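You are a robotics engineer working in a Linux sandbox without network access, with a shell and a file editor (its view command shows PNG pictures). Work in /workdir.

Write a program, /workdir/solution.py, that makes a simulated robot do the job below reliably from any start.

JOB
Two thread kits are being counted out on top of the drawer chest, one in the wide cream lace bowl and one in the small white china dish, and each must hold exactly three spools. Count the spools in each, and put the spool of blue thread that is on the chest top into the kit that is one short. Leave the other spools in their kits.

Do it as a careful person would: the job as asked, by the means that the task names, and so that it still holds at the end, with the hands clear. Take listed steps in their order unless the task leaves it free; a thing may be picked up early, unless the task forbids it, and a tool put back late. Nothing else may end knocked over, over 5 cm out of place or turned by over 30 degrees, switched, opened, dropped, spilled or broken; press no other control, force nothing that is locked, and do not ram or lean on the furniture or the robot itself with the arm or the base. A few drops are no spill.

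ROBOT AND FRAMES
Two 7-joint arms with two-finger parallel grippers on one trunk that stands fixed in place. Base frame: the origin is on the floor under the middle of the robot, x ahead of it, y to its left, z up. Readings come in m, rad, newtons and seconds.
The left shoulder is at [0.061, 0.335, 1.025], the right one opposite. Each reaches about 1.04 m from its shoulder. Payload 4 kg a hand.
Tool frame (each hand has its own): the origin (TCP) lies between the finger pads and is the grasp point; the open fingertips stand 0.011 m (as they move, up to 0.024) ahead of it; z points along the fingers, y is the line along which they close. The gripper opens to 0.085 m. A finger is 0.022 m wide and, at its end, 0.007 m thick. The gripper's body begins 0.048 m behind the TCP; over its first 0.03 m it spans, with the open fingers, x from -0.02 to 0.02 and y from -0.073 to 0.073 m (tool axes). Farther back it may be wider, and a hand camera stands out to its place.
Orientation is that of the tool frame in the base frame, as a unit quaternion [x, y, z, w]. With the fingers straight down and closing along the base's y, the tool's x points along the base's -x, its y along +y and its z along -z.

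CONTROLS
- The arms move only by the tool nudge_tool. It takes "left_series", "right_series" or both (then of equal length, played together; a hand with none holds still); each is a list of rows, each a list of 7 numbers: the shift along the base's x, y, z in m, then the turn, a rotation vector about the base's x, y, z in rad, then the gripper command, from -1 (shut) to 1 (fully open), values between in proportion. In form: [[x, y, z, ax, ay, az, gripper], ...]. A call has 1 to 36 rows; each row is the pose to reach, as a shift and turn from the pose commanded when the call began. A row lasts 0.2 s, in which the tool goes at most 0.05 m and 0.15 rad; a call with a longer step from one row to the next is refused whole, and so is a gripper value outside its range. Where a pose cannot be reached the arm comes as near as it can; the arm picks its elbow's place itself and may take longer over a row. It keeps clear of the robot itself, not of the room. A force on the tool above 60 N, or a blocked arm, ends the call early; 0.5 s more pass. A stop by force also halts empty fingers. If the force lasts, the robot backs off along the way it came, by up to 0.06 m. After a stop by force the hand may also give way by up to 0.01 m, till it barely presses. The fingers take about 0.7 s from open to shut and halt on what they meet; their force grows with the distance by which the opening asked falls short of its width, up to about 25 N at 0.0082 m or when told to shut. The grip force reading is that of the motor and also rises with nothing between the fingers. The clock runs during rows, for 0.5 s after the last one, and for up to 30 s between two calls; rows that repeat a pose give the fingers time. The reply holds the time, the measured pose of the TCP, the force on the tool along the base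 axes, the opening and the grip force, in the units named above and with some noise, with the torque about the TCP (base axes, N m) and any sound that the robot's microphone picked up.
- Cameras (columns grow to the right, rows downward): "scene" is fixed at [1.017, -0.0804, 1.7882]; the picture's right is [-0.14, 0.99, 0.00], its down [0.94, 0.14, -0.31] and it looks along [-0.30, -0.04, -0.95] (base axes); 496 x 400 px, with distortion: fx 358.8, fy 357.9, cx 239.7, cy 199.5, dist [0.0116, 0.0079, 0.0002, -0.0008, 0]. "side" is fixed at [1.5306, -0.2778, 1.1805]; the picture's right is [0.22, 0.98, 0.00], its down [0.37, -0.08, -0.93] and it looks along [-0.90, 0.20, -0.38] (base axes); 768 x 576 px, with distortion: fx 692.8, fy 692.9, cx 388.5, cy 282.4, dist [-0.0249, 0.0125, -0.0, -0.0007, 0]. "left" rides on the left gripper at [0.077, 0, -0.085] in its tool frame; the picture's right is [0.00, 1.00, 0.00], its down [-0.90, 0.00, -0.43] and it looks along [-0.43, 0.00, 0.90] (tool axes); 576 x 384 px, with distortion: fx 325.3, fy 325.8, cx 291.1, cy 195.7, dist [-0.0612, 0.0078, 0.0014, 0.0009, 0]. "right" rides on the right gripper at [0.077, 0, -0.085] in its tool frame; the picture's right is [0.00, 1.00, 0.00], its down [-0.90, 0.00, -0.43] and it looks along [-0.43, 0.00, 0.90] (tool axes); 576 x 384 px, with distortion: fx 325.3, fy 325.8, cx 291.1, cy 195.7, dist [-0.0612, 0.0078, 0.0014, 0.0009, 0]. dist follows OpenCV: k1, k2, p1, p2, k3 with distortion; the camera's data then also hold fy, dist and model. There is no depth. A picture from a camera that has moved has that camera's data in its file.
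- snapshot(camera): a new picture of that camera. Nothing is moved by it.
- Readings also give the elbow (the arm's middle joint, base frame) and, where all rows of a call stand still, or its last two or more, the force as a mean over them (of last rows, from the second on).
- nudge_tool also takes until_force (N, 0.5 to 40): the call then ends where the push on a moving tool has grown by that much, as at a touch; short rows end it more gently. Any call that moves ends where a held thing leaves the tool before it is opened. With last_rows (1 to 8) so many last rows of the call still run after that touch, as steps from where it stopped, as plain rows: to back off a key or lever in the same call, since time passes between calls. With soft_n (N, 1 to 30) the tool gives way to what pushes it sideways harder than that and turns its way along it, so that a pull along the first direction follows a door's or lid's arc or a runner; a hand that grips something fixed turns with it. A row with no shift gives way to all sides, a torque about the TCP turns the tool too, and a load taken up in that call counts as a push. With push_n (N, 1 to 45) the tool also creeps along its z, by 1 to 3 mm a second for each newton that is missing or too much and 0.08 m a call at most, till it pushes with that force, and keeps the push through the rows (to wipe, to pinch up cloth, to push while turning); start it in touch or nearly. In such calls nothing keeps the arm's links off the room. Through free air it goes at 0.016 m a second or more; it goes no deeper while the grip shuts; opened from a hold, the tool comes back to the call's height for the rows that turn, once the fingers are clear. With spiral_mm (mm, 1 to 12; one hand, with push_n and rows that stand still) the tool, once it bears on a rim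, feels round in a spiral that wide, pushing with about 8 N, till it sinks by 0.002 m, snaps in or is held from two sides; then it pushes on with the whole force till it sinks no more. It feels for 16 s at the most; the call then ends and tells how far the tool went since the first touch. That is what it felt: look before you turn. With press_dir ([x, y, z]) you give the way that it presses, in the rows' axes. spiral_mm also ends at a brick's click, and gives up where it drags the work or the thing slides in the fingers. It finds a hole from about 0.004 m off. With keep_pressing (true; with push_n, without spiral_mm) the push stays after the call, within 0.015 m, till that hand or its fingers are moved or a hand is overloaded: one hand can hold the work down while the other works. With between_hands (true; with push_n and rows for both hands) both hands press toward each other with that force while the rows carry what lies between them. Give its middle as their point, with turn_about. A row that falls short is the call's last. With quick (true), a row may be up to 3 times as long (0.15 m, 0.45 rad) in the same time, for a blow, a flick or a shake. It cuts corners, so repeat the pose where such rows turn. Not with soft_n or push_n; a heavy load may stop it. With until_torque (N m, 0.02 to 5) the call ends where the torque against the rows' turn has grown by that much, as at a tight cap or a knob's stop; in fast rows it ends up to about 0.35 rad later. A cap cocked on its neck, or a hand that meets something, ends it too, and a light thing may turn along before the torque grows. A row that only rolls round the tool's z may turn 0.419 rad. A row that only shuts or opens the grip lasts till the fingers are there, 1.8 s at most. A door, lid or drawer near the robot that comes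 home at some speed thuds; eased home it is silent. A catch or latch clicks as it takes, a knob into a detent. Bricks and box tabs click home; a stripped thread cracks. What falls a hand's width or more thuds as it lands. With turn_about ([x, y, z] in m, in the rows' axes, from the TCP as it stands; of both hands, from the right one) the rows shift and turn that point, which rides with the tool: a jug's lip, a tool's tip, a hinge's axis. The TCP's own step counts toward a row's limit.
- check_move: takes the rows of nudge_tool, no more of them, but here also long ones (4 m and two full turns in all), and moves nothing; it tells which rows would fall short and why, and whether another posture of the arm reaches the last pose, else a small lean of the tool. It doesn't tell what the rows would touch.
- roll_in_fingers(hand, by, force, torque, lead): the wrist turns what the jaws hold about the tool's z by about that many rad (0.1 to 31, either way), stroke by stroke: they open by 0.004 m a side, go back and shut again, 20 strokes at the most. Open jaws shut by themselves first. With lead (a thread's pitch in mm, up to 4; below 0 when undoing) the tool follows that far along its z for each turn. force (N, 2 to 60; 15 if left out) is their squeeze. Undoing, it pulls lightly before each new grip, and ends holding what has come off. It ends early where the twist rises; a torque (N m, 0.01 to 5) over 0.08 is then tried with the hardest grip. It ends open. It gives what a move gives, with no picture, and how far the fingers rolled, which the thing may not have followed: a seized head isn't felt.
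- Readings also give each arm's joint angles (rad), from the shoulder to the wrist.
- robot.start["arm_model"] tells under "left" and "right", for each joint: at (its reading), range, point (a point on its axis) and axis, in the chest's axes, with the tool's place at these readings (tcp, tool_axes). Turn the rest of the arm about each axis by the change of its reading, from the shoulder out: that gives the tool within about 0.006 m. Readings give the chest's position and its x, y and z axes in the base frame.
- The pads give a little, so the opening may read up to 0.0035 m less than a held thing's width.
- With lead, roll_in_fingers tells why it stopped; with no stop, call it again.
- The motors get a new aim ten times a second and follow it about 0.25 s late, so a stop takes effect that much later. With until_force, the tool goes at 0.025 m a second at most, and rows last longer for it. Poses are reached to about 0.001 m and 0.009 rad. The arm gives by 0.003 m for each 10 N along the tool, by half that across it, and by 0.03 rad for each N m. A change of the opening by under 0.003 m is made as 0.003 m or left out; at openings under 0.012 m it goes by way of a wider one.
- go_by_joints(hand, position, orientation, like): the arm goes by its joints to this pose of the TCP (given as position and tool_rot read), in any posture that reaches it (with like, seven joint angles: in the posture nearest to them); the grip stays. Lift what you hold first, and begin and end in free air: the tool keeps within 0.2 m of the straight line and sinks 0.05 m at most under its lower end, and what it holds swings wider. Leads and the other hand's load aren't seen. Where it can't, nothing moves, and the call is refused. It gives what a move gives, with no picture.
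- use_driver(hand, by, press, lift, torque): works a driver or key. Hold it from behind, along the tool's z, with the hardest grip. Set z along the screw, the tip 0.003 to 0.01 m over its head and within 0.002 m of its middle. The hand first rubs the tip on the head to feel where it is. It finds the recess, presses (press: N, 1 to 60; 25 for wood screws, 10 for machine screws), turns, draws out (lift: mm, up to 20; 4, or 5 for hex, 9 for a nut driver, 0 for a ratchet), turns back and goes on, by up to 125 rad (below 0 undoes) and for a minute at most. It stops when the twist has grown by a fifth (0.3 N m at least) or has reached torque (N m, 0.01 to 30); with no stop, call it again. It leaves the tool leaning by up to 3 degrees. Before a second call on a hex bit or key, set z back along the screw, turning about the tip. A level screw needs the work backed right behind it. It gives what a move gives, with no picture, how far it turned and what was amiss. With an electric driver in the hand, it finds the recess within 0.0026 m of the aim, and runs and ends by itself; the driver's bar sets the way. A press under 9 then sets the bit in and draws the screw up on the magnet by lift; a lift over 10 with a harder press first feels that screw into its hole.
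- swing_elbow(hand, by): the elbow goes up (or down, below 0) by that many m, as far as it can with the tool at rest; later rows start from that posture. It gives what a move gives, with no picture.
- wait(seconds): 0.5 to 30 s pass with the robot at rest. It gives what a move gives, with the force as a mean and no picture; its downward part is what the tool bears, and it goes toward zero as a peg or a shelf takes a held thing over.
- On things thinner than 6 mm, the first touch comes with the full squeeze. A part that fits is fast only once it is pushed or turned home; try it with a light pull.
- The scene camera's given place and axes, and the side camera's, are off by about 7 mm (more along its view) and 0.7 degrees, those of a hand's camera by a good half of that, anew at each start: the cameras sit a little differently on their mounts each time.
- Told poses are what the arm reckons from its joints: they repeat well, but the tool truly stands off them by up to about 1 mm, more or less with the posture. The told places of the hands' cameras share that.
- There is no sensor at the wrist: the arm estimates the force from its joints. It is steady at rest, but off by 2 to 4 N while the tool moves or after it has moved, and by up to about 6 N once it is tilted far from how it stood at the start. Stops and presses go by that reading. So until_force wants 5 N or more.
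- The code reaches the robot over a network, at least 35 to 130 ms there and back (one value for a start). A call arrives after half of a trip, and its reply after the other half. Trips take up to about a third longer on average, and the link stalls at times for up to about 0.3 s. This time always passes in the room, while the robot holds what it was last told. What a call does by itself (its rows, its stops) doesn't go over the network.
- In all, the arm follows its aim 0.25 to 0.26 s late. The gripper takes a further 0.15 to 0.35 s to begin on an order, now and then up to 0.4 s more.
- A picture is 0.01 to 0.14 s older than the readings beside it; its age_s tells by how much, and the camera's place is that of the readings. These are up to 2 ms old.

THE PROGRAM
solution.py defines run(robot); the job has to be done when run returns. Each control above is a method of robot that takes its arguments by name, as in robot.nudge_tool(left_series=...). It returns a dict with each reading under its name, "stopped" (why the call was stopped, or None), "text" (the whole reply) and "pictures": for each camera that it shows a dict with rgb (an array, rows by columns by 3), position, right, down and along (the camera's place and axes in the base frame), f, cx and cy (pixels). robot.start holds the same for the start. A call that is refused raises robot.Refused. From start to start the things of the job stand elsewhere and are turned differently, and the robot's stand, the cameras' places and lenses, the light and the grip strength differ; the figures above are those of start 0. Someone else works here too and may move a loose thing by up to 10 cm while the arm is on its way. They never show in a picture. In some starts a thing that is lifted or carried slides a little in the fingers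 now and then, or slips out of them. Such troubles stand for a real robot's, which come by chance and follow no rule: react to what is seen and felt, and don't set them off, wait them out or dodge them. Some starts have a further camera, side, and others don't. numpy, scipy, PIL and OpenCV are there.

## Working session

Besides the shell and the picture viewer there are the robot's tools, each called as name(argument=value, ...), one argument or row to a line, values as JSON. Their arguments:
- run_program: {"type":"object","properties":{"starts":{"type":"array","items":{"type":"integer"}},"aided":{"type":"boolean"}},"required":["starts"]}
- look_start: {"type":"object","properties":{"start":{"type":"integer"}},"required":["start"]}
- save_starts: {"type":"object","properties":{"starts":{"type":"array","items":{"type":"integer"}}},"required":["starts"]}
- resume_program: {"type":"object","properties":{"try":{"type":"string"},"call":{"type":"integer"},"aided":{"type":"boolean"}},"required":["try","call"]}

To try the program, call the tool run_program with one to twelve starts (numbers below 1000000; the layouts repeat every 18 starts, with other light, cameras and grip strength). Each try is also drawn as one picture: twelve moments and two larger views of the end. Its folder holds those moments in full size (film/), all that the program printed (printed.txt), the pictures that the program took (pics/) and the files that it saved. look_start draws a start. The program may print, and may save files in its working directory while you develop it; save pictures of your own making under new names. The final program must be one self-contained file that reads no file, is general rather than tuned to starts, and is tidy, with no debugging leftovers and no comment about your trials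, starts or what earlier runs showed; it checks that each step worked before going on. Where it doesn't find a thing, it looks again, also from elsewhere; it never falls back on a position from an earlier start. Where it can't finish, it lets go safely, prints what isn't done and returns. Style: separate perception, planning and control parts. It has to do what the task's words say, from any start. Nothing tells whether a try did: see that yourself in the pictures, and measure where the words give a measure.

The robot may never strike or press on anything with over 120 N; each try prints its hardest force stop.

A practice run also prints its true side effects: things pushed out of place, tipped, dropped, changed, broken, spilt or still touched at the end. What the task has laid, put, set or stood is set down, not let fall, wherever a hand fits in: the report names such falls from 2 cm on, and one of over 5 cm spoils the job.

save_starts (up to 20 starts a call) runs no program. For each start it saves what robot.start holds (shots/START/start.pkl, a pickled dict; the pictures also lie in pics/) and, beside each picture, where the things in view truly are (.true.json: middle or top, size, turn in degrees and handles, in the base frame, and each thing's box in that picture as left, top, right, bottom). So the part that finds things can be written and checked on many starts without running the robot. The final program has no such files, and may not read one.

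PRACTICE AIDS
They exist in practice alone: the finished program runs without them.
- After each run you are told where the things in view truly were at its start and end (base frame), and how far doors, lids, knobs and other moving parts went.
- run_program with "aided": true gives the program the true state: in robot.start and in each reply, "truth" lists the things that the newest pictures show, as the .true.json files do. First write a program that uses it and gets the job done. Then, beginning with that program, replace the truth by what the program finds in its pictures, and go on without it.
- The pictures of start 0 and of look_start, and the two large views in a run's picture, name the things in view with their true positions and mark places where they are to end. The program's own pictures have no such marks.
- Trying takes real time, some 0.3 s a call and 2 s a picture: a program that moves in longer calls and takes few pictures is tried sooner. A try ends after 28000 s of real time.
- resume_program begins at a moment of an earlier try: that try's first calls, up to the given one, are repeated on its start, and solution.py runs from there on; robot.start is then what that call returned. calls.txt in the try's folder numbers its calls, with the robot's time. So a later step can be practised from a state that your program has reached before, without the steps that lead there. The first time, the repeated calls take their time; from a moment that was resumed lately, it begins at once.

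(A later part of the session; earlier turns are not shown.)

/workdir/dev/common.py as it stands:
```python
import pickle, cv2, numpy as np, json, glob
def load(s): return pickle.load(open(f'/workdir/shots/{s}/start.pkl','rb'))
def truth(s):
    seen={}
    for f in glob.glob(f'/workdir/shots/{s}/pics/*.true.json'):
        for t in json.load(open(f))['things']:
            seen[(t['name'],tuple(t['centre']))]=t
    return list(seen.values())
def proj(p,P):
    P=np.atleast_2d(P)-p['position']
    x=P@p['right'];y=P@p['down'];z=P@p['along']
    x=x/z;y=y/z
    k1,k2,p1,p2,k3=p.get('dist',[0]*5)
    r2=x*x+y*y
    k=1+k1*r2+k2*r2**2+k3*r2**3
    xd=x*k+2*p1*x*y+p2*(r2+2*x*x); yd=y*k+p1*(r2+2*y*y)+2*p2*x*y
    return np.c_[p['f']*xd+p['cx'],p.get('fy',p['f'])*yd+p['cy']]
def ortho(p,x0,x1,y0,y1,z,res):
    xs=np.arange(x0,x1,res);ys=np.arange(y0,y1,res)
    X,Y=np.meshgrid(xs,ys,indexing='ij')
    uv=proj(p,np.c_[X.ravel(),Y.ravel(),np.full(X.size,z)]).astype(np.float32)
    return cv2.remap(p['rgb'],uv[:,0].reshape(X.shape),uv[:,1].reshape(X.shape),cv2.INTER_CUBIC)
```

run_program(
  starts=[1,2,3,4,8,9,10,16],
  aided=true,
)

```text
start 1: the program ran to its end; ended at 30 s after 30 calls; force stops 0; side effects: none; picture: runs/003_start1/film.png
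truly, at the start (base frame, m): thread spool middle [0.561, -0.09, 0.787], turned -160.0 degrees; lace bowl middle [0.899, -0.078, 0.778], turned -33.0 degrees; tumbler ruler middle [0.695, 0.201, 0.859], turned -17.0 degrees; wrought easel middle [0.702, 0.214, 0.887], turned -17.0 degrees; large lace snowflake middle [0.48, 0.043, 0.763], turned -33.0 degrees; quilted placemat middle [0.674, 0.147, 0.761], its own corners [[0.422, 0.104, 0.762], [0.79, -0.063, 0.762], [0.931, 0.199, 0.762], [0.554, 0.357, 0.762]], 100% lying open; small lace snowflake middle [0.58, 0.008, 0.763], turned -40.0 degrees; thread spool middle [0.761, -0.258, 0.796], turned -44.0 degrees; christmas stocking middle [0.715, -0.078, 0.762], its own corners [[0.561, 0.093, 0.763], [0.74, -0.272, 0.762], [0.803, 0.091, 0.763], [0.649, 0.118, 0.764]], 100% lying open; top chest drawer middle [0.663, -0.001, 0.684], slid to 0.0 (shut 0.0, open 0.344); thread spool middle [0.77, -0.226, 0.796], turned -45.0 degrees; bead dish middle [0.774, -0.244, 0.779], turned -45.0 degrees; thread spool middle [0.793, -0.248, 0.795], turned -45.0 degrees
truly, at the end (base frame, m): thread spool middle [0.887, -0.092, 0.789], turned 163.0 degrees; lace bowl middle [0.899, -0.078, 0.778], turned -33.0 degrees; thread spool middle [0.77, -0.226, 0.796], turned -45.0 degrees; christmas stocking middle [0.715, -0.078, 0.762], its own corners [[0.561, 0.093, 0.763], [0.74, -0.272, 0.762], [0.803, 0.091, 0.763], [0.649, 0.118, 0.764]], 100% lying open; thread spool middle [0.793, -0.248, 0.795], turned -45.0 degrees; thread spool middle [0.761, -0.258, 0.796], turned -44.0 degrees; bead dish middle [0.774, -0.244, 0.779], turned -45.0 degrees; thread spool middle [0.898, -0.043, 0.79], turned -54.0 degrees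; thread spool middle [0.934, -0.082, 0.79], turned -45.0 degrees; small lace snowflake middle [0.58, 0.008, 0.763], turned -40.0 degrees; top chest drawer middle [0.663, -0.001, 0.684], slid to 0.0 (shut 0.0, open 0.344); quilted placemat middle [0.674, 0.147, 0.761], its own corners [[0.422, 0.104, 0.762], [0.79, -0.063, 0.762], [0.931, 0.199, 0.762], [0.554, 0.357, 0.762]], 100% lying open; tumbler ruler middle [0.695, 0.201, 0.859], turned -17.0 degrees; stitched card middle [1.078, 0.012, 0.858], turned -73.0 degrees; wrought easel middle [0.702, 0.214, 0.887], turned -17.0 degrees; small easel middle [1.056, 0.015, 0.815], turned -70.0 degrees
truly, parts that move: top chest drawer slides from 0 (shut) to 344 (open) mm: 0 at the start, 0 to 0 on the way, 0 at the end; second chest drawer slides from 0 (shut) to 344 (open) mm: 0 at the start, 0 to 0 on the way, 0 at the end; third chest drawer slides from 0 (shut) to 344 (open) mm: 0 at the start, 0 to 0 on the way, 0 at the end
shut t 15.9 rel [ 0.0006  0.0006 -0.0089] tilt 0 0.03 31.4
lift t 17.1 rel [ 0.      0.0006 -0.0087] tilt 0 0.03 0.5
mid t 19.0 rel [ 0.0008  0.0014 -0.0102] tilt 5 0.03 30.9
near t 20.8 rel [ 0.0009  0.0007 -0.0103] tilt 5 0.03 30.7
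low t 22.9 rel [ 0.0011  0.0007 -0.0104] tilt 5 0.03 31.1
go [ 0.884 -0.093  0.792] err [ 0.     -0.0004  0.0088] 0.0049 stopped in row 9 (right hand): the force on the tool changed by as much as was asked; the commanded pose now lies on the row's line, as far along as the tool got [] [0.089, 1.166, -0.284, 1.115, -0.232, 0.037, 0.581] [-1.4, -0.5, 4.8] 0.03 25.2
down t 25.2 rel [ 0.001   0.0004 -0.0108] tilt 5 0.03 30.5
[-1.4, -0.5, 4.8]

start 2: the program ran to its end; ended at 33 s after 30 calls; force stops 0; side effects: none; picture: runs/003_start2/film.png
truly, at the start (base frame, m): thread spool middle [0.653, -0.049, 0.787], turned -124.0 degrees; lace bowl middle [0.934, -0.042, 0.778], turned -33.0 degrees; large lace snowflake middle [0.515, 0.078, 0.763], turned -33.0 degrees; tumbler ruler middle [0.73, 0.237, 0.859], turned -17.0 degrees; small lace snowflake middle [0.615, 0.044, 0.763], turned -40.0 degrees; wrought easel middle [0.737, 0.249, 0.887], turned -17.0 degrees; quilted placemat middle [0.709, 0.182, 0.761], its own corners [[0.457, 0.14, 0.762], [0.825, -0.028, 0.762], [0.966, 0.235, 0.762], [0.59, 0.392, 0.762]], 100% lying open
truly, at the end (base frame, m): thread spool middle [0.918, -0.057, 0.789], turned -160.0 degrees; lace bowl middle [0.934, -0.042, 0.778], turned -33.0 degrees; thread spool middle [0.806, -0.191, 0.796], turned -43.0 degrees; christmas stocking middle [0.75, -0.043, 0.762], its own corners [[0.596, 0.128, 0.763], [0.776, -0.237, 0.762], [0.838, 0.126, 0.763], [0.685, 0.153, 0.764]], 100% lying open; thread spool middle [0.829, -0.213, 0.795], turned -45.0 degrees; thread spool middle [0.796, -0.222, 0.796], turned -44.0 degrees; thread spool middle [0.931, -0.007, 0.791], turned -53.0 degrees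; bead dish middle [0.81, -0.208, 0.779], turned -45.0 degrees; thread spool middle [0.97, -0.047, 0.79], turned -45.0 degrees; small lace snowflake middle [0.615, 0.044, 0.763], turned -40.0 degrees; top chest drawer middle [0.698, 0.034, 0.684], slid to 0.0 (shut 0.0, open 0.344); quilted placemat middle [0.709, 0.182, 0.761], its own corners [[0.457, 0.14, 0.762], [0.825, -0.028, 0.762], [0.966, 0.235, 0.762], [0.59, 0.392, 0.762]], 100% lying open; tumbler ruler middle [0.73, 0.237, 0.859], turned -17.0 degrees; stitched card middle [1.113, 0.047, 0.858], turned -73.0 degrees; wrought easel middle [0.737, 0.249, 0.887], turned -17.0 degrees; small easel middle [1.091, 0.05, 0.815], turned -70.0 degrees
truly, parts that move: top chest drawer slides from 0 (shut) to 344 (open) mm: 0 at the start, 0 to 0 on the way, 0 at the end; second chest drawer slides from 0 (shut) to 344 (open) mm: 0 at the start, 0 to 0 on the way, 0 at the end; third chest drawer slides from 0 (shut) to 344 (open) mm: 0 at the start, 0 to 0 on the way, 0 at the end
shut t 17.5 rel [-0.0003  0.0008 -0.0071] tilt 0 0.0303 41.0
lift t 18.8 rel [ 0.     -0.0002 -0.007 ] tilt 0 0.0303 40.8
mid t 20.9 rel [-0.0005 -0.0005 -0.0075] tilt 0 0.0299 40.1
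near t 22.7 rel [-0.0006  0.     -0.0073] tilt 1 0.0299 40.8
low t 25.1 rel [-0.0005 -0.0004 -0.0074] tilt 0 0.0299 41.0
go [ 0.919 -0.057  0.792] err [0.0003 0.0006 0.0045] 0.008 stopped in row 9 (right hand): the force on the tool changed by as much as was asked; the commanded pose now lies on the row's line, as far along as the tool got [] [0.351, 1.251, 0.257, 0.876, -1.194, 0.312, 1.093] [0.7, -1.7, 1.1] 0.0299 28.0
down t 28.0 rel [-0.0013 -0.0006 -0.0075] tilt 0 0.0299 40.6
[0.7, -1.7, 1.1]

start 3: the program ran to its end; ended at 36 s after 30 calls; force stops 0; side effects: none; picture: runs/003_start3/film.png
truly, at the start (base frame, m): thread spool middle [0.513, -0.068, 0.787], turned -25.0 degrees; lace bowl middle [0.899, -0.078, 0.778], turned -33.0 degrees; wrought easel middle [0.702, 0.214, 0.887], turned -17.0 degrees; tumbler ruler middle [0.695, 0.201, 0.859], turned -17.0 degrees; large lace snowflake middle [0.48, 0.043, 0.763], turned -33.0 degrees; quilted placemat middle [0.674, 0.147, 0.761], its own corners [[0.422, 0.104, 0.762], [0.79, -0.063, 0.762], [0.931, 0.199, 0.762], [0.554, 0.357, 0.762]], 100% lying open; small lace snowflake middle [0.58, 0.008, 0.763], turned -40.0 degrees; top chest drawer middle [0.663, -0.001, 0.684], slid to 0.0 (shut 0.0, open 0.344); christmas stocking middle [0.715, -0.078, 0.762], its own corners [[0.561, 0.093, 0.763], [0.74, -0.272, 0.762], [0.803, 0.091, 0.763], [0.649, 0.118, 0.764]], 100% lying open; thread spool middle [0.761, -0.257, 0.796], turned -44.0 degrees
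truly, at the end (base frame, m): thread spool middle [0.884, -0.093, 0.789], turned -66.0 degrees; lace bowl middle [0.899, -0.078, 0.778], turned -33.0 degrees; thread spool middle [0.77, -0.226, 0.796], turned -46.0 degrees; christmas stocking middle [0.715, -0.078, 0.762], its own corners [[0.561, 0.093, 0.763], [0.74, -0.272, 0.762], [0.803, 0.091, 0.763], [0.649, 0.118, 0.764]], 100% lying open; thread spool middle [0.793, -0.248, 0.795], turned -45.0 degrees; thread spool middle [0.761, -0.257, 0.796], turned -44.0 degrees; bead dish middle [0.774, -0.244, 0.779], turned -45.0 degrees; thread spool middle [0.896, -0.043, 0.79], turned -49.0 degrees; thread spool middle [0.934, -0.082, 0.79], turned -45.0 degrees; small lace snowflake middle [0.58, 0.008, 0.763], turned -40.0 degrees; top chest drawer middle [0.663, -0.001, 0.684], slid to 0.0 (shut 0.0, open 0.344); quilted placemat middle [0.674, 0.147, 0.761], its own corners [[0.422, 0.104, 0.762], [0.79, -0.063, 0.762], [0.931, 0.199, 0.762], [0.554, 0.357, 0.762]], 100% lying open; tumbler ruler middle [0.695, 0.201, 0.859], turned -17.0 degrees; stitched card middle [1.078, 0.012, 0.858], turned -73.0 degrees; wrought easel middle [0.702, 0.214, 0.887], turned -17.0 degrees; small easel middle [1.056, 0.015, 0.815], turned -70.0 degrees
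truly, parts that move: top chest drawer slides from 0 (shut) to 344 (open) mm: 0 at the start, 0 to 0 on the way, 0 at the end; second chest drawer slides from 0 (shut) to 344 (open) mm: 0 at the start, 0 to 0 on the way, 0 at the end; third chest drawer slides from 0 (shut) to 344 (open) mm: 0 at the start, 0 to 0 on the way, 0 at the end; fourth chest drawer slides from 0 (shut) to 344 (open) mm: 0 at the start, 0 to 0 on the way, 0 at the end
shut t 18.1 rel [ 0.0005 -0.0005 -0.0081] tilt 0 0.0304 21.6
lift t 20.1 rel [ 0.0006 -0.0002 -0.0083] tilt 1 0.0304 21.3
mid t 22.3 rel [ 0.0003 -0.0006 -0.0081] tilt 0 0.0304 21.7
near t 24.2 rel [ 0.0002 -0.0009 -0.0074] tilt 0 0.0304 22.0
low t 27.9 rel [ 0.0009  0.     -0.0074] tilt 0 0.0304 21.5
go [ 0.884 -0.093  0.792] err [ 0.0011 -0.0007  0.0048] 0.0074 stopped in row 10 (right hand): the force on the tool changed by as much as was asked; the commanded pose now lies on the row's line, as far along as the tool got [] [0.11, 1.169, -0.25, 1.112, -0.499, 0.031, 0.82] [-0.8, 1.7, 2.8] 0.0304 31.0
down t 31.0 rel [-0.0001 -0.0003 -0.0078] tilt 0 0.0304 22.6
[-0.8, 1.7, 2.8]

start 4: the program ran to its end; ended at 33 s after 30 calls; force stops 0; side effects: none; picture: runs/003_start4/film.png
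truly, at the start (base frame, m): thread spool middle [0.575, -0.19, 0.787], turned -179.0 degrees; lace bowl middle [0.934, -0.184, 0.778], turned -33.0 degrees; large lace snowflake middle [0.515, -0.063, 0.763], turned -33.0 degrees; small lace snowflake middle [0.616, -0.098, 0.763], turned -40.0 degrees; tumbler ruler middle [0.73, 0.095, 0.859], turned -17.0 degrees; wrought easel middle [0.737, 0.108, 0.887], turned -17.0 degrees; quilted placemat middle [0.709, 0.041, 0.761], its own corners [[0.458, -0.002, 0.762], [0.825, -0.169, 0.762], [0.966, 0.093, 0.762], [0.59, 0.251, 0.762]], 100% lying open
truly, at the end (base frame, m): thread spool middle [0.92, -0.2, 0.789], turned 143.0 degrees; lace bowl middle [0.934, -0.184, 0.778], turned -33.0 degrees; thread spool middle [0.806, -0.332, 0.796], turned -46.0 degrees; christmas stocking middle [0.75, -0.184, 0.762], its own corners [[0.596, -0.013, 0.763], [0.776, -0.378, 0.762], [0.838, -0.015, 0.763], [0.685, 0.012, 0.764]], 100% lying open; thread spool middle [0.828, -0.354, 0.795], turned -45.0 degrees; thread spool middle [0.796, -0.364, 0.796], turned -44.0 degrees; bead dish middle [0.81, -0.35, 0.779], turned -45.0 degrees; thread spool middle [0.932, -0.15, 0.79], turned -46.0 degrees; thread spool middle [0.97, -0.188, 0.79], turned -45.0 degrees; small lace snowflake middle [0.616, -0.098, 0.763], turned -40.0 degrees; top chest drawer middle [0.698, -0.107, 0.684], slid to 0.0 (shut 0.0, open 0.344); quilted placemat middle [0.709, 0.041, 0.761], its own corners [[0.458, -0.002, 0.762], [0.825, -0.169, 0.762], [0.966, 0.093, 0.762], [0.59, 0.251, 0.762]], 100% lying open; tumbler ruler middle [0.73, 0.095, 0.859], turned -17.0 degrees; stitched card middle [1.113, -0.094, 0.858], turned -73.0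 degrees; wrought easel middle [0.737, 0.108, 0.887], turned -17.0 degrees; small easel middle [1.091, -0.091, 0.815], turned -70.0 degrees
truly, parts that move: top chest drawer slides from 0 (shut) to 344 (open) mm: 0 at the start, 0 to 0 on the way, 0 at the end; second chest drawer slides from 0 (shut) to 344 (open) mm: 0 at the start, 0 to 0 on the way, 0 at the end; third chest drawer slides from 0 (shut) to 344 (open) mm: 0 at the start, 0 to 0 on the way, 0 at the end
shut t 17.6 rel [ 0.0004  0.0001 -0.0082] tilt 0 0.0299 34.6
lift t 18.8 rel [ 0.0003  0.0008 -0.0081] tilt 0 0.0299 34.7
mid t 20.8 rel [ 0.0006 -0.0003 -0.0094] tilt 0 0.0299 35.0
near t 23.3 rel [ 0.0009 -0.0014 -0.0091] tilt 1 0.0299 34.8
low t 25.6 rel [ 0.0016 -0.0021 -0.01  ] tilt 1 0.0299 35.2
go [ 0.919 -0.199  0.792] err [-0.0001  0.0001  0.0068] 0.0054 stopped in row 10 (right hand): the force on the tool changed by as much as was asked; the commanded pose now lies on the row's line, as far along as the tool got [] [-0.086, 1.218, -0.333, 1.002, -0.494, 0.176, 0.988] [-1.2, -1.3, 1.4] 0.0299 28.2
down t 28.2 rel [ 0.0011 -0.0011 -0.0098] tilt 0 0.0299 34.8
[-1.2, -1.3, 1.4]

start 8: the program ran to its end; ended at 33 s after 30 calls; force stops 0; side effects: none; picture: runs/003_start8/film.png
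truly, at the start (base frame, m): thread spool middle [0.605, -0.085, 0.787], turned -73.0 degrees; lace bowl middle [0.97, -0.078, 0.778], turned -33.0 degrees; large lace snowflake middle [0.551, 0.043, 0.763], turned -33.0 degrees; small lace snowflake middle [0.651, 0.008, 0.763], turned -40.0 degrees; tumbler ruler middle [0.765, 0.201, 0.859], turned -17.0 degrees; wrought easel middle [0.773, 0.214, 0.887], turned -17.0 degrees; quilted placemat middle [0.745, 0.147, 0.761], its own corners [[0.493, 0.104, 0.762], [0.861, -0.063, 0.762], [1.001, 0.199, 0.762], [0.625, 0.357, 0.762]], 100% lying open
truly, at the end (base frame, m): thread spool middle [0.957, -0.092, 0.789], turned -113.0 degrees; lace bowl middle [0.97, -0.078, 0.778], turned -33.0 degrees; thread spool middle [0.841, -0.226, 0.796], turned -45.0 degrees; christmas stocking middle [0.786, -0.078, 0.762], its own corners [[0.632, 0.093, 0.763], [0.811, -0.272, 0.762], [0.873, 0.091, 0.763], [0.72, 0.118, 0.764]], 100% lying open; thread spool middle [0.864, -0.249, 0.795], turned -45.0 degrees; thread spool middle [0.831, -0.257, 0.796], turned -44.0 degrees; thread spool middle [0.966, -0.044, 0.79], turned -51.0 degrees; bead dish middle [0.845, -0.244, 0.779], turned -45.0 degrees; thread spool middle [1.005, -0.082, 0.79], turned -45.0 degrees; small lace snowflake middle [0.651, 0.008, 0.763], turned -40.0 degrees; top chest drawer middle [0.733, -0.001, 0.684], slid to 0.0 (shut 0.0, open 0.344); tumbler ruler middle [0.765, 0.201, 0.859], turned -17.0 degrees; quilted placemat middle [0.745, 0.147, 0.761], its own corners [[0.493, 0.104, 0.762], [0.861, -0.063, 0.762], [1.001, 0.199, 0.762], [0.625, 0.357, 0.762]], 100% lying open; stitched card middle [1.148, 0.012, 0.858], turned -73.0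 degrees; wrought easel middle [0.773, 0.214, 0.887], turned -17.0 degrees; small easel middle [1.126, 0.015, 0.815], turned -70.0 degrees
truly, parts that move: top chest drawer slides from 0 (shut) to 344 (open) mm: 0 at the start, 0 to 0 on the way, 0 at the end; second chest drawer slides from 0 (shut) to 344 (open) mm: 0 at the start, 0 to 0 on the way, 0 at the end; third chest drawer slides from 0 (shut) to 344 (open) mm: 0 at the start, 0 to 0 on the way, 0 at the end
shut t 16.7 rel [ 0.0014 -0.0002 -0.0089] tilt 0 0.03 26.6
lift t 18.3 rel [ 0.0004  0.0013 -0.0086] tilt 1 0.03 26.9
mid t 20.6 rel [ 0.0005  0.0005 -0.0091] tilt 1 0.03 26.9
near t 22.6 rel [ 0.0007  0.001  -0.0093] tilt 3 0.03 26.6
low t 25.0 rel [ 0.0005  0.0008 -0.0097] tilt 3 0.03 26.5
go [ 0.955 -0.093  0.792] err [-0.0001 -0.0008  0.0075] 0.004 stopped in row 9 (right hand): the force on the tool changed by as much as was asked; the commanded pose now lies on the row's line, as far along as the tool got [] [0.147, 1.33, -0.171, 0.674, -0.258, 0.312, 0.538] [-1.0, 1.4, -1.1] 0.03 27.8
down t 27.8 rel [ 0.0001  0.0008 -0.0095] tilt 3 0.03 26.8
[-1.0, 1.4, -1.1]

start 9: the program ran to its end; ended at 13 s after 22 calls; force stops 0; side effects: none; picture: runs/003_start9/film.png
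truly, at the start (base frame, m): thread spool middle [0.614, -0.145, 0.787], turned 142.0 degrees; lace bowl middle [0.97, -0.148, 0.778], turned -33.0 degrees; large lace snowflake middle [0.551, -0.028, 0.763], turned -33.0 degrees; thread spool middle [0.831, -0.328, 0.796], turned -44.0 degrees; thread spool middle [0.841, -0.297, 0.796], turned -46.0 degrees; tumbler ruler middle [0.765, 0.13, 0.859], turned -17.0 degrees; wrought easel middle [0.773, 0.143, 0.887], turned -17.0 degrees; small lace snowflake middle [0.651, -0.062, 0.763], turned -40.0 degrees; bead dish middle [0.845, -0.314, 0.779], turned -45.0 degrees; thread spool middle [0.864, -0.319, 0.795], turned -45.0 degrees; christmas stocking middle [0.786, -0.149, 0.762], its own corners [[0.632, 0.022, 0.763], [0.811, -0.343, 0.762], [0.873, 0.02, 0.763], [0.72, 0.047, 0.764]], 100% lying open; quilted placemat middle [0.745, 0.076, 0.761], its own corners [[0.493, 0.034, 0.762], [0.861, -0.134, 0.762], [1.001, 0.129, 0.762], [0.625, 0.286, 0.762]], 100% lying open
truly, at the end (base frame, m): thread spool middle [0.614, -0.145, 0.787], turned 142.0 degrees; lace bowl middle [0.97, -0.148, 0.778], turned -33.0 degrees; thread spool middle [0.831, -0.328, 0.796], turned -44.0 degrees; thread spool middle [0.841, -0.297, 0.796], turned -46.0 degrees; bead dish middle [0.845, -0.314, 0.779], turned -45.0 degrees; thread spool middle [0.864, -0.319, 0.795], turned -45.0 degrees; christmas stocking middle [0.786, -0.149, 0.762], its own corners [[0.632, 0.022, 0.763], [0.811, -0.343, 0.762], [0.873, 0.02, 0.763], [0.72, 0.047, 0.764]], 100% lying open; small lace snowflake middle [0.651, -0.062, 0.763], turned -40.0 degrees; large lace snowflake middle [0.551, -0.028, 0.763], turned -33.0 degrees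; top chest drawer middle [0.733, -0.072, 0.684], slid to 0.0 (shut 0.0, open 0.344)
truly, parts that move: top chest drawer slides from 0 (shut) to 344 (open) mm: 0 at the start, 0 to 0 on the way, 0 at the end
-0.1445 -0.0078  0.0656] 2.0 None [] [0.459, 1.129, 1.796, 1.456, -1.447, 2.051, -3.065] [-1.9, -0.5, 0.7] 0.0853 4.3
go [ 0.858 -0.178  0.902] err [-0.2687 -0.1627  0.0807] 1.9247 None [] [0.461, 1.127, 1.794, 1.459, -1.445, 2.051, -3.063] [-1.7, -0.9, 0.8] 0.0853 5.2
go [ 0.564 -0.232  0.931] err [ 0.0254 -0.1079  0.05  ] 1.218 None [] [0.461, 1.127, 1.792, 1.468, -1.449, 2.049, -3.063] [-2.2, -1.0, 0.8] 0.0853 6.0
go [ 0.591 -0.194  0.84 ] err [-0.0035 -0.1456  0.1408] 1.177 None [] [0.464, 1.127, 1.792, 1.475, -1.447, 2.047, -3.06] [-1.9, -1.1, 0.6] 0.0853 6.9
go [ 0.614 -0.145  0.795] err [-0.0267 -0.1925  0.1848] 1.1725 None [] [0.464, 1.127, 1.787, 1.477, -1.447, 2.051, -3.061] [-1.1, -0.8, 0.0] 0.0853 7.8
shut t 9.6 rel [ 0.0267  0.1925 -0.1928] tilt 0 0.0 17.6
go [ 0.614 -0.145  0.84 ] err [-0.028  -0.1906  0.1373] 1.1665 None [] [0.473, 1.131, 1.789, 1.491, -1.447, 2.044, -3.063] [-0.9, -0.9, 0.0] 0.0 10.5
lift t 10.5 rel [ 0.028   0.1906 -0.1903] tilt 0 0.0 17.3
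go [ 0.77  -0.249  0.909] err [-0.1844 -0.0857  0.0686] 1.4452 None [] [0.471, 1.127, 1.784, 1.496, -1.45, 2.046, -3.06] [-1.1, -1.1, -0.2] 0.0 11.4
mid t 11.4 rel [ 0.0279  0.19   -0.1902] tilt 0 0.0 17.3
go [ 0.915 -0.183  0.84 ] err [-0.3294 -0.151   0.137 ] 1.7475 None [] [0.475, 1.129, 1.785, 1.497, -1.449, 2.044, -3.06] [-1.4, -1.0, 0.2] 0.0 12.2
near t 12.2 rel [ 0.0284  0.189  -0.19  ] tilt 0 0.0 17.8
t: 12.2
left_position: [0.4001, 0.3001, 1.1503]
left_tool_rot: [-0.001, 1.0, 0.0, 0.0]
left_contact_force: [-0.2, 2.7, -0.5]
left_wrist_torque: [-0.56, 0.07, -0.04]
left_opening: 0.0853
left_grasp_force: 0.1
left_joint angles: [-0.126, 0.073, -0.23, 1.452, 0.017, 1.62, 3.037]
left_elbow: [0.0882, 0.339, 1.445]
right_position: [0.5856, -0.334, 0.977]
right_tool_rot: [0.44, 0.877, 0.191, -0.018]
right_contact_force: [-1.4, -1.0, 0.2]
right_wrist_torque: [0.18, -0.16, -0.11]
right_opening: 0.0
right_grasp_force: 17.8
right_joint angles: [0.475, 1.129, 1.785, 1.497, -1.449, 2.044, -3.06]
right_elbow: [0.407, -0.1669, 1.1992]
right hand out of reach, approached as far as the arm can: row 1 (row 1: joint 6, 7 at its end (1 is at the shoulder); short by 0.024 m and 0.105 rad)
right joints allow a turn about the tool's z of: [0.0, -6.283]
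chest position: [-0.0001, 0.0001, 1.0248]
chest axes: [[1.0, 0.0, 0.0], [0.0, 1.0, 0.0], [0.0, 0.0, 1.0]]
go [ 0.839 -0.183  0.924] err [-0.2532 -0.1499  0.0536] 1.9035 None [] [0.476, 1.127, 1.784, 1.496, -1.45, 2.044, -3.065] [-2.0, -1.0, -0.1] 0.0 13.1

start 10: the program ran to its end; ended at 14 s after 22 calls; force stops 0; side effects: none; picture: runs/003_start10/film.png
truly, at the start (base frame, m): thread spool middle [0.646, -0.208, 0.787], turned -38.0 degrees; lace bowl middle [0.934, -0.184, 0.778], turned -33.0 degrees; wrought easel middle [0.737, 0.108, 0.887], turned -17.0 degrees; tumbler ruler middle [0.73, 0.095, 0.859], turned -17.0 degrees; thread spool middle [0.796, -0.364, 0.796], turned -44.0 degrees; large lace snowflake middle [0.515, -0.063, 0.763], turned -33.0 degrees; thread spool middle [0.806, -0.332, 0.796], turned -46.0 degrees; bead dish middle [0.81, -0.35, 0.779], turned -45.0 degrees; thread spool middle [0.828, -0.354, 0.795], turned -45.0 degrees; small lace snowflake middle [0.616, -0.098, 0.763], turned -40.0 degrees; christmas stocking middle [0.75, -0.184, 0.762], its own corners [[0.596, -0.013, 0.763], [0.776, -0.378, 0.762], [0.838, -0.015, 0.763], [0.685, 0.012, 0.764]], 100% lying open; quilted placemat middle [0.709, 0.041, 0.761], its own corners [[0.458, -0.002, 0.762], [0.825, -0.169, 0.762], [0.966, 0.093, 0.762], [0.59, 0.251, 0.762]], 100% lying open
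truly, at the end (base frame, m): thread spool middle [0.646, -0.208, 0.787], turned -38.0 degrees; lace bowl middle [0.934, -0.184, 0.778], turned -33.0 degrees; thread spool middle [0.796, -0.364, 0.796], turned -44.0 degrees; thread spool middle [0.806, -0.332, 0.796], turned -46.0 degrees; bead dish middle [0.81, -0.35, 0.779], turned -45.0 degrees; thread spool middle [0.828, -0.354, 0.795], turned -45.0 degrees; christmas stocking middle [0.75, -0.184, 0.762], its own corners [[0.596, -0.013, 0.763], [0.776, -0.378, 0.762], [0.838, -0.015, 0.763], [0.685, 0.012, 0.764]], 100% lying open; small lace snowflake middle [0.616, -0.098, 0.763], turned -40.0 degrees; large lace snowflake middle [0.515, -0.063, 0.763], turned -33.0 degrees; top chest drawer middle [0.698, -0.107, 0.684], slid to 0.0 (shut 0.0, open 0.344)
truly, parts that move: top chest drawer slides from 0 (shut) to 344 (open) mm: 0 at the start, 0 to 0 on the way, 0 at the end
698 -0.37   0.917] err [-0.1351 -0.0215  0.0577] 1.7868 None [] [0.361, 1.103, 1.761, 1.583, -1.421, 2.044, -3.06] [2.7, 0.2, 1.8] 0.0853 5.3
go [ 0.822 -0.214  0.902] err [-0.2585 -0.1759  0.073 ] 1.7096 None [] [0.365, 1.101, 1.761, 1.583, -1.421, 2.042, -3.061] [1.9, -2.1, -0.1] 0.0853 6.1
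go [ 0.596 -0.295  0.931] err [-0.0321 -0.0948  0.0424] 1.0231 None [] [0.365, 1.103, 1.759, 1.585, -1.422, 2.04, -3.06] [2.4, -1.1, 0.4] 0.0853 6.9
go [ 0.623 -0.257  0.84 ] err [-0.0613 -0.133   0.1327] 0.9774 None [] [0.363, 1.103, 1.756, 1.592, -1.421, 2.044, -3.065] [2.6, -0.4, 0.8] 0.0853 7.7
go [ 0.646 -0.208  0.795] err [-0.0838 -0.1795  0.1756] 0.9765 None [] [0.368, 1.105, 1.756, 1.597, -1.422, 2.039, -3.065] [1.4, -2.1, 0.9] 0.0853 8.5
shut t 10.3 rel [ 0.0839  0.1794 -0.1844] tilt 0 0.0 20.8
go [ 0.646 -0.208  0.84 ] err [-0.0843 -0.1788  0.129 ] 0.9712 None [] [0.365, 1.105, 1.745, 1.602, -1.424, 2.04, -3.06] [1.8, 0.6, 0.7] 0.0 11.1
lift t 11.1 rel [ 0.0843  0.1788 -0.182 ] tilt 0 0.0 21.3
go [ 0.74  -0.293  0.905] err [-0.1784 -0.0926  0.0637] 1.2329 None [] [0.368, 1.115, 1.759, 1.616, -1.442, 2.051, -3.058] [2.6, -1.0, 0.6] 0.0 11.9
mid t 11.9 rel [ 0.084   0.1775 -0.1812] tilt 0 0.0 20.9
go [ 0.879 -0.219  0.84 ] err [-0.3171 -0.1667  0.128 ] 1.5324 None [] [0.367, 1.115, 1.759, 1.616, -1.442, 2.049, -3.058] [2.6, -1.0, 0.7] 0.0 12.7
near t 12.7 rel [ 0.0841  0.1777 -0.181 ] tilt 0 0.0 21.0
t: 12.7
left_position: [0.4005, 0.2993, 1.15]
left_tool_rot: [0.0, 1.0, 0.0, 0.0]
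left_contact_force: [0.7, 1.0, 0.1]
left_wrist_torque: [0.07, 0.23, -0.16]
left_opening: 0.0853
left_grasp_force: 0.0
left_joint angles: [-0.26, 0.082, -0.384, 1.447, 0.031, 1.618, 3.019]
left_elbow: [0.0902, 0.3441, 1.444]
right_position: [0.5619, -0.3857, 0.968]
right_tool_rot: [0.524, 0.82, 0.228, -0.019]
right_contact_force: [2.6, -1.0, 0.7]
right_wrist_torque: [0.37, 0.36, 0.39]
right_opening: 0.0
right_grasp_force: 21.0
right_joint angles: [0.367, 1.115, 1.759, 1.616, -1.442, 2.049, -3.058]
right_elbow: [0.42, -0.205, 1.204]
right hand out of reach, approached as far as the arm can: row 1 (row 1: joint 6, 7 at its end (1 is at the shoulder); short by 0.023 m and 0.087 rad)
right joints allow a turn about the tool's z of: [0.0, -6.283]
chest position: [0.0, 0.0001, 1.025]
chest axes: [[1.0, 0.0, 0.0], [0.0, 1.0, 0.0], [0.0, 0.0, 1.0]]
go [ 0.803 -0.219  0.924] err [-0.2419 -0.1654  0.0446] 1.6883 None [] [0.37, 1.115, 1.761, 1.62, -1.44, 2.049, -3.058] [3.8, -0.3, 0.2] 0.0 13.5

start 16: the program ran to its end; ended at 13 s after 22 calls; force stops 0; side effects: none; picture: runs/003_start16/film.png
truly, at the start (base frame, m): thread spool middle [0.484, -0.104, 0.787], turned 27.0 degrees; lace bowl middle [0.864, -0.113, 0.778], turned -33.0 degrees; wrought easel middle [0.667, 0.178, 0.887], turned -17.0 degrees; tumbler ruler middle [0.659, 0.166, 0.859], turned -17.0 degrees; quilted placemat middle [0.638, 0.112, 0.761], its own corners [[0.387, 0.069, 0.762], [0.755, -0.099, 0.762], [0.895, 0.164, 0.762], [0.519, 0.322, 0.762]], 100% lying open; large lace snowflake middle [0.445, 0.008, 0.763], turned -33.0 degrees; small lace snowflake middle [0.545, -0.027, 0.763], turned -40.0 degrees; thread spool middle [0.725, -0.293, 0.796], turned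 -44.0 degrees; thread spool middle [0.735, -0.261, 0.796], turned -46.0 degrees; thread spool middle [0.758, -0.284, 0.795], turned -45.0 degrees; bead dish middle [0.739, -0.279, 0.779], turned -45.0 degrees; christmas stocking middle [0.68, -0.114, 0.762], its own corners [[0.526, 0.058, 0.763], [0.705, -0.307, 0.762], [0.767, 0.055, 0.763], [0.614, 0.082, 0.764]], 100% lying open; top chest drawer middle [0.627, -0.036, 0.684], slid to 0.0 (shut 0.0, open 0.344)
truly, at the end (base frame, m): thread spool middle [0.484, -0.104, 0.787], turned 27.0 degrees; lace bowl middle [0.864, -0.113, 0.778], turned -33.0 degrees; thread spool middle [0.725, -0.293, 0.796], turned -44.0 degrees; thread spool middle [0.735, -0.261, 0.796], turned -46.0 degrees; thread spool middle [0.758, -0.284, 0.795], turned -45.0 degrees; bead dish middle [0.739, -0.279, 0.779], turned -45.0 degrees; christmas stocking middle [0.68, -0.114, 0.762], its own corners [[0.526, 0.058, 0.763], [0.705, -0.307, 0.762], [0.767, 0.055, 0.763], [0.614, 0.082, 0.764]], 100% lying open; small lace snowflake middle [0.545, -0.027, 0.763], turned -40.0 degrees; wrought easel middle [0.667, 0.178, 0.887], turned -17.0 degrees; tumbler ruler middle [0.659, 0.166, 0.859], turned -17.0 degrees; large lace snowflake middle [0.445, 0.008, 0.763], turned -33.0 degrees; top chest drawer middle [0.627, -0.036, 0.684], slid to 0.0 (shut 0.0, open 0.344); thread spool middle [0.861, -0.079, 0.79], turned -46.0 degrees
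truly, parts that move: top chest drawer slides from 0 (shut) to 344 (open) mm: 0 at the start, 0 to 0 on the way, 0 at the end
 0.628 -0.299  0.917] err [-0.0557 -0.0685  0.0767] 1.9052 None [] [0.415, 1.08, 1.778, 1.506, -1.4, 2.049, -3.06] [-0.6, 0.4, 1.2] 0.0852 4.6
go [ 0.752 -0.143  0.902] err [-0.1797 -0.2242  0.0903] 1.8237 None [] [0.415, 1.08, 1.775, 1.511, -1.4, 2.046, -3.061] [0.0, 0.5, 1.6] 0.0852 5.5
go [ 0.434 -0.191  0.931] err [ 0.136  -0.1741  0.0597] 1.1156 None [] [0.421, 1.079, 1.775, 1.527, -1.398, 2.046, -3.065] [1.2, 0.3, 1.7] 0.0852 6.3
go [ 0.461 -0.153  0.84 ] err [ 0.1051 -0.2089  0.1477] 1.0648 None [] [0.431, 1.08, 1.773, 1.55, -1.396, 2.044, -3.063] [1.6, -0.1, 3.2] 0.0852 7.0
go [ 0.484 -0.104  0.795] err [ 0.0781 -0.2508  0.1863] 1.0386 None [] [0.442, 1.084, 1.765, 1.588, -1.4, 2.04, -3.06] [0.3, -1.2, 1.6] 0.0852 7.8
shut t 9.6 rel [ 0.1629  0.062  -0.1855] tilt 2 0.0 30.6
go [ 0.484 -0.104  0.84 ] err [ 0.0763 -0.2481  0.1395] 1.0279 None [] [0.443, 1.094, 1.775, 1.6, -1.41, 2.054, -3.061] [1.7, -1.5, 1.9] 0.0 10.4
lift t 10.4 rel [ 0.1647  0.0591 -0.1835] tilt 2 0.0 30.6
go [ 0.705 -0.24   0.91 ] err [-0.1443 -0.112   0.0683] 1.3062 None [] [0.443, 1.096, 1.772, 1.602, -1.41, 2.053, -3.061] [1.9, -1.6, 2.2] 0.0 11.2
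mid t 11.2 rel [ 0.1647  0.0591 -0.1821] tilt 2 0.0 30.9
go [ 0.809 -0.148  0.84 ] err [-0.2492 -0.2035  0.137 ] 1.5994 None [] [0.45, 1.094, 1.775, 1.62, -1.415, 2.046, -3.058] [2.2, -1.6, 2.1] 0.0 11.9
near t 11.9 rel [ 0.1652  0.0585 -0.181 ] tilt 2 0.0 31.2
t: 11.9
left_position: [0.3995, 0.2996, 1.1501]
left_tool_rot: [0.0, 1.0, 0.0, 0.0]
left_contact_force: [-0.9, -0.2, 0.1]
left_wrist_torque: [-0.11, -0.13, 0.07]
left_opening: 0.0852
left_grasp_force: 0.0
left_joint angles: [-0.436, 0.094, -0.585, 1.443, 0.052, 1.62, 2.997]
left_elbow: [0.0899, 0.3511, 1.4441]
right_position: [0.5598, -0.3515, 0.977]
right_tool_rot: [0.496, 0.839, 0.221, -0.022]
right_contact_force: [2.2, -1.6, 2.1]
right_wrist_torque: [-0.09, 0.41, 0.31]
right_opening: 0.0
right_grasp_force: 31.2
right_joint angles: [0.45, 1.094, 1.775, 1.62, -1.415, 2.046, -3.058]
right_elbow: [0.405, -0.1781, 1.2119]
right hand out of reach, approached as far as the arm can: row 1 (row 1: joint 6, 7 at its end (1 is at the shoulder); short by 0.023 m and 0.105 rad)
right joints allow a turn about the tool's z of: [0.0, -6.283]
chest position: [0.0002, -0.0, 1.0248]
chest axes: [[1.0, 0.0, 0.0], [0.0, 1.0, 0.0], [0.0, 0.0, 1.0]]
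go [ 0.733 -0.148  0.924] err [-0.1738 -0.2022  0.0531] 1.7551 None [] [0.452, 1.094, 1.775, 1.621, -1.414, 2.044, -3.06] [2.3, -2.0, 1.5] 0.0 12.7
```

```bash
cd /workdir; python3 -c "
import sys; sys.path.insert(0,'dev')
from common import *
for s in range(18):
    d=load(s); print(s,d['right_joint angles'],d['left_joint angles'], d['right_tool_rot'])
"; ls runs/003_start1; head -3 runs/003_start9/printed.txt | cut -c1-300; grep -A22 "^t: " runs/002_start0/printed.txt | head -0
python3 - <<'E'
import pickle
log=pickle.load(open('/workdir/runs/003_start1/log.pkl','rb'))
for l in log:
    if l['tag'] in('lift','mid'): print(l['read']['text']); print(list(l['read']))
E
```

```text
0 [-0.742, 0.623, -1.454, 1.557, 0.62, 1.513, 2.419] [0.171, 0.41, -0.539, 1.45, 0.213, 1.339, 2.419] [-0.002, 1.0, 0.001, 0.001]
1 [-0.81, 0.607, -1.492, 1.571, 0.606, 1.525, 2.445] [-0.192, 0.56, -0.855, 1.398, 0.421, 1.372, 2.471] [0.0, 1.0, 0.0, 0.0]
2 [-0.087, 0.302, -0.696, 1.485, 0.194, 1.426, 2.527] [-0.051, 0.29, -0.644, 1.477, 0.175, 1.435, 2.545] [0.0, 1.0, 0.0, 0.0]
3 [-0.777, 0.431, -1.299, 1.422, 0.415, 1.595, 2.656] [-0.213, 0.483, -0.745, 1.471, 0.333, 1.314, 2.581] [0.0, 1.0, 0.0, 0.0]
4 [-0.808, 0.428, -1.319, 1.44, 0.419, 1.585, 2.669] [0.599, 0.335, -0.215, 1.548, 0.073, 1.267, 2.316] [-0.004, 1.0, -0.002, 0.003]
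5 [-0.798, 0.445, -1.323, 1.447, 0.426, 1.576, 2.642] [-0.099, 0.433, -0.59, 1.358, 0.239, 1.421, 2.656] [0.002, 1.0, 0.002, 0.0]
6 [-0.541, 0.684, -1.264, 1.426, 0.649, 1.492, 2.442] [0.11, 0.34, -0.559, 1.337, 0.176, 1.513, 2.489] [0.0, 1.0, 0.0, 0.001]
7 [-0.518, 0.522, -1.194, 1.386, 0.483, 1.548, 2.508] [-0.157, 0.501, -0.728, 1.417, 0.333, 1.349, 2.559] [-0.001, 1.0, 0.0, 0.001]
8 [-0.656, 0.545, -1.351, 1.417, 0.532, 1.59, 2.491] [0.028, 0.372, -0.674, 1.436, 0.232, 1.412, 2.435] [0.002, 1.0, 0.0, 0.0]
9 [0.661, 0.567, 1.161, 1.501, -0.524, 1.415, -2.618] [0.246, 0.326, -0.36, 1.384, 0.113, 1.452, 2.539] [-0.001, 1.0, 0.0, 0.0]
10 [0.579, 0.452, 1.134, 1.632, -0.421, 1.328, -2.52] [0.168, 0.347, -0.508, 1.288, 0.166, 1.548, 2.487] [0.0, 1.0, 0.0, 0.0]
11 [-0.546, 0.356, -1.251, 1.501, 0.339, 1.527, 2.442] [0.122, 0.356, -0.548, 1.401, 0.183, 1.436, 2.475] [0.0, 1.0, 0.0, 0.0]
12 [-0.541, 0.576, -1.194, 1.539, 0.541, 1.395, 2.449] [-0.119, 0.496, -0.707, 1.351, 0.319, 1.408, 2.562] [0.0, 1.0, 0.0, 0.001]
13 [-0.737, 0.712, -1.513, 1.62, 0.714, 1.494, 2.318] [-0.239, 0.513, -0.866, 1.375, 0.389, 1.428, 2.522] [0.0, 1.0, 0.0, 0.001]
14 [-0.843, 0.602, -1.51, 1.578, 0.602, 1.531, 2.459] [0.253, 0.424, -0.461, 1.421, 0.188, 1.342, 2.419] [0.0, 1.0, 0.0, 0.001]
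15 [-0.726, 0.321, -1.363, 1.531, 0.314, 1.545, 2.508] [0.127, 0.375, -0.574, 1.391, 0.204, 1.433, 2.445] [0.0, 1.0, 0.0, 0.001]
16 [0.456, 0.602, 1.115, 1.34, -0.536, 1.517, -2.529] [0.051, 0.55, -0.592, 1.274, 0.3, 1.405, 2.52] [-0.002, 1.0, 0.001, 0.0]
17 [-0.791, 0.656, -1.515, 1.599, 0.656, 1.513, 2.388] [-0.049, 0.267, -0.6, 1.515, 0.152, 1.407, 2.583] [0.0, 1.0, 0.001, 0.001]
calls.txt
film
film.png
log.pkl
pics
printed.txt
solution.py
go [ 0.734 -0.334  0.917] err [-0.1445 -0.0078  0.0656] 2.0 None [] [0.459, 1.129, 1.796, 1.456, -1.447, 2.051, -3.065] [-1.9, -0.5, 0.7] 0.0853 4.3
go [ 0.858 -0.178  0.902] err [-0.2687 -0.1627  0.0807] 1.9247 None [] [0.461, 1.127, 1.794, 1.459, -1.445, 2.051, -3.063] [-1.7, -0.9, 0.8] 0.0853 5.2
go [ 0.564 -0.232  0.931] err [ 0.0254 -0.1079  0.05  ] 1.218 None [] [0.461, 1.127, 1.792, 1.468, -1.449, 2.049, -3.063] [-2.2, -1.0, 0.8] 0.0853 6.0
t: 17.1
left_position: [0.4002, 0.2994, 1.1499]
left_tool_rot: [-0.001, 1.0, -0.001, -0.001]
left_contact_force: [1.0, -0.2, -0.6]
left_wrist_torque: [0.09, 0.2, 0.16]
left_opening: 0.0852
left_grasp_force: 0.2
left_joint angles: [-0.733, 0.141, -0.955, 1.435, 0.115, 1.625, 2.927]
left_elbow: [0.0952, 0.3721, 1.4418]
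right_position: [0.561, -0.0896, 0.8397]
right_tool_rot: [0.764, 0.489, 0.357, -0.225]
right_contact_force: [-1.8, -1.6, 1.1]
right_wrist_torque: [0.08, -0.33, -0.3]
right_opening: 0.03
right_grasp_force: 0.5
right_joint angles: [-0.55, 1.047, -0.969, 1.997, 0.208, -0.021, 1.016]
right_elbow: [0.3638, -0.5261, 1.2399]
right joints allow a turn about the tool's z of: [5.934, -3.491]
chest position: [-0.0001, -0.0001, 1.0248]
chest axes: [[1.0, 0.0, 0.0], [0.0, 1.0, 0.0], [0.0, 0.0, 1.0]]
['stopped', 'text', 't', 'left_position', 'left_tool_rot', 'left_contact_force', 'left_wrist_torque', 'left_opening', 'left_grasp_force', 'left_joint angles', 'left_elbow', 'right_position', 'right_tool_rot', 'right_contact_force', 'right_wrist_torque', 'right_opening', 'right_grasp_force', 'right_joint angles', 'right_elbow', "right joints allow a turn about the tool's z of", 'chest position', 'chest axes']
t: 19.0
left_position: [0.4001, 0.2993, 1.15]
left_tool_rot: [-0.001, 1.0, 0.0, 0.0]
left_contact_force: [0.9, -0.3, -0.8]
left_wrist_torque: [0.12, 0.2, 0.15]
left_opening: 0.0852
left_grasp_force: 0.0
left_joint angles: [-0.733, 0.141, -0.955, 1.435, 0.115, 1.625, 2.927]
left_elbow: [0.0952, 0.3721, 1.4418]
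right_position: [0.7232, -0.0914, 0.8402]
right_tool_rot: [0.837, 0.347, 0.391, -0.161]
right_contact_force: [-2.2, -0.6, 2.0]
right_wrist_torque: [-0.04, -0.21, 0.07]
right_opening: 0.03
right_grasp_force: 30.9
right_joint angles: [-0.286, 1.026, -0.737, 1.648, 0.028, -0.058, 0.822]
right_elbow: [0.401, -0.438, 1.247]
right joints allow a turn about the tool's z of: [6.283, -3.84]
chest position: [-0.0001, -0.0001, 1.0248]
chest axes: [[1.0, 0.0, 0.0], [0.0, 1.0, 0.0], [0.0, 0.0, 1.0]]
['stopped', 'text', 't', 'left_position', 'left_tool_rot', 'left_contact_force', 'left_wrist_torque', 'left_opening', 'left_grasp_force', 'left_joint angles', 'left_elbow', 'right_position', 'right_tool_rot', 'right_contact_force', 'right_wrist_torque', 'right_opening', 'right_grasp_force', 'right_joint angles', 'right_elbow', "right joints allow a turn about the tool's z of", 'chest position', 'chest axes']
```

save_starts(
  starts=[18,19,20,21,22,23,24,25,26,27,28,29,30,31,32,33,34,35,36,37],
)

```text
shots/18: start.pkl, pics/000_scene.true.json, pics/000_right.true.json, pics/000_left.true.json, pics/000_side.true.json
shots/19: start.pkl, pics/000_scene.true.json, pics/000_right.true.json, pics/000_left.true.json, pics/000_side.true.json
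shots/20: start.pkl, pics/000_scene.true.json, pics/000_right.true.json, pics/000_left.true.json, pics/000_side.true.json
shots/21: start.pkl, pics/000_scene.true.json, pics/000_right.true.json, pics/000_left.true.json, pics/000_side.true.json
shots/22: start.pkl, pics/000_scene.true.json, pics/000_right.true.json, pics/000_left.true.json, pics/000_side.true.json
shots/23: start.pkl, pics/000_scene.true.json, pics/000_right.true.json, pics/000_left.true.json, pics/000_side.true.json
shots/24: start.pkl, pics/000_scene.true.json, pics/000_right.true.json, pics/000_left.true.json, pics/000_side.true.json
shots/25: start.pkl, pics/000_scene.true.json, pics/000_right.true.json, pics/000_left.true.json, pics/000_side.true.json
shots/26: start.pkl, pics/000_scene.true.json, pics/000_right.true.json, pics/000_left.true.json, pics/000_side.true.json
shots/27: start.pkl, pics/000_scene.true.json, pics/000_right.true.json, pics/000_left.true.json, pics/000_side.true.json
shots/28: start.pkl, pics/000_scene.true.json, pics/000_right.true.json, pics/000_left.true.json, pics/000_side.true.json
shots/29: start.pkl, pics/000_scene.true.json, pics/000_right.true.json, pics/000_left.true.json, pics/000_side.true.json
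shots/30: start.pkl, pics/000_scene.true.json, pics/000_right.true.json, pics/000_left.true.json, pics/000_side.true.json
shots/31: start.pkl, pics/000_scene.true.json, pics/000_right.true.json, pics/000_left.true.json, pics/000_side.true.json
shots/32: start.pkl, pics/000_scene.true.json, pics/000_right.true.json, pics/000_left.true.json, pics/000_side.true.json
shots/33: start.pkl, pics/000_scene.true.json, pics/000_right.true.json, pics/000_left.true.json, pics/000_side.true.json
shots/34: start.pkl, pics/000_scene.true.json, pics/000_right.true.json, pics/000_left.true.json, pics/000_side.true.json
shots/35: start.pkl, pics/000_scene.true.json, pics/000_right.true.json, pics/000_left.true.json, pics/000_side.true.json
shots/36: start.pkl, pics/000_scene.true.json, pics/000_right.true.json, pics/000_left.true.json, pics/000_side.true.json
shots/37: start.pkl, pics/000_scene.true.json, pics/000_right.true.json, pics/000_left.true.json, pics/000_side.true.json
```

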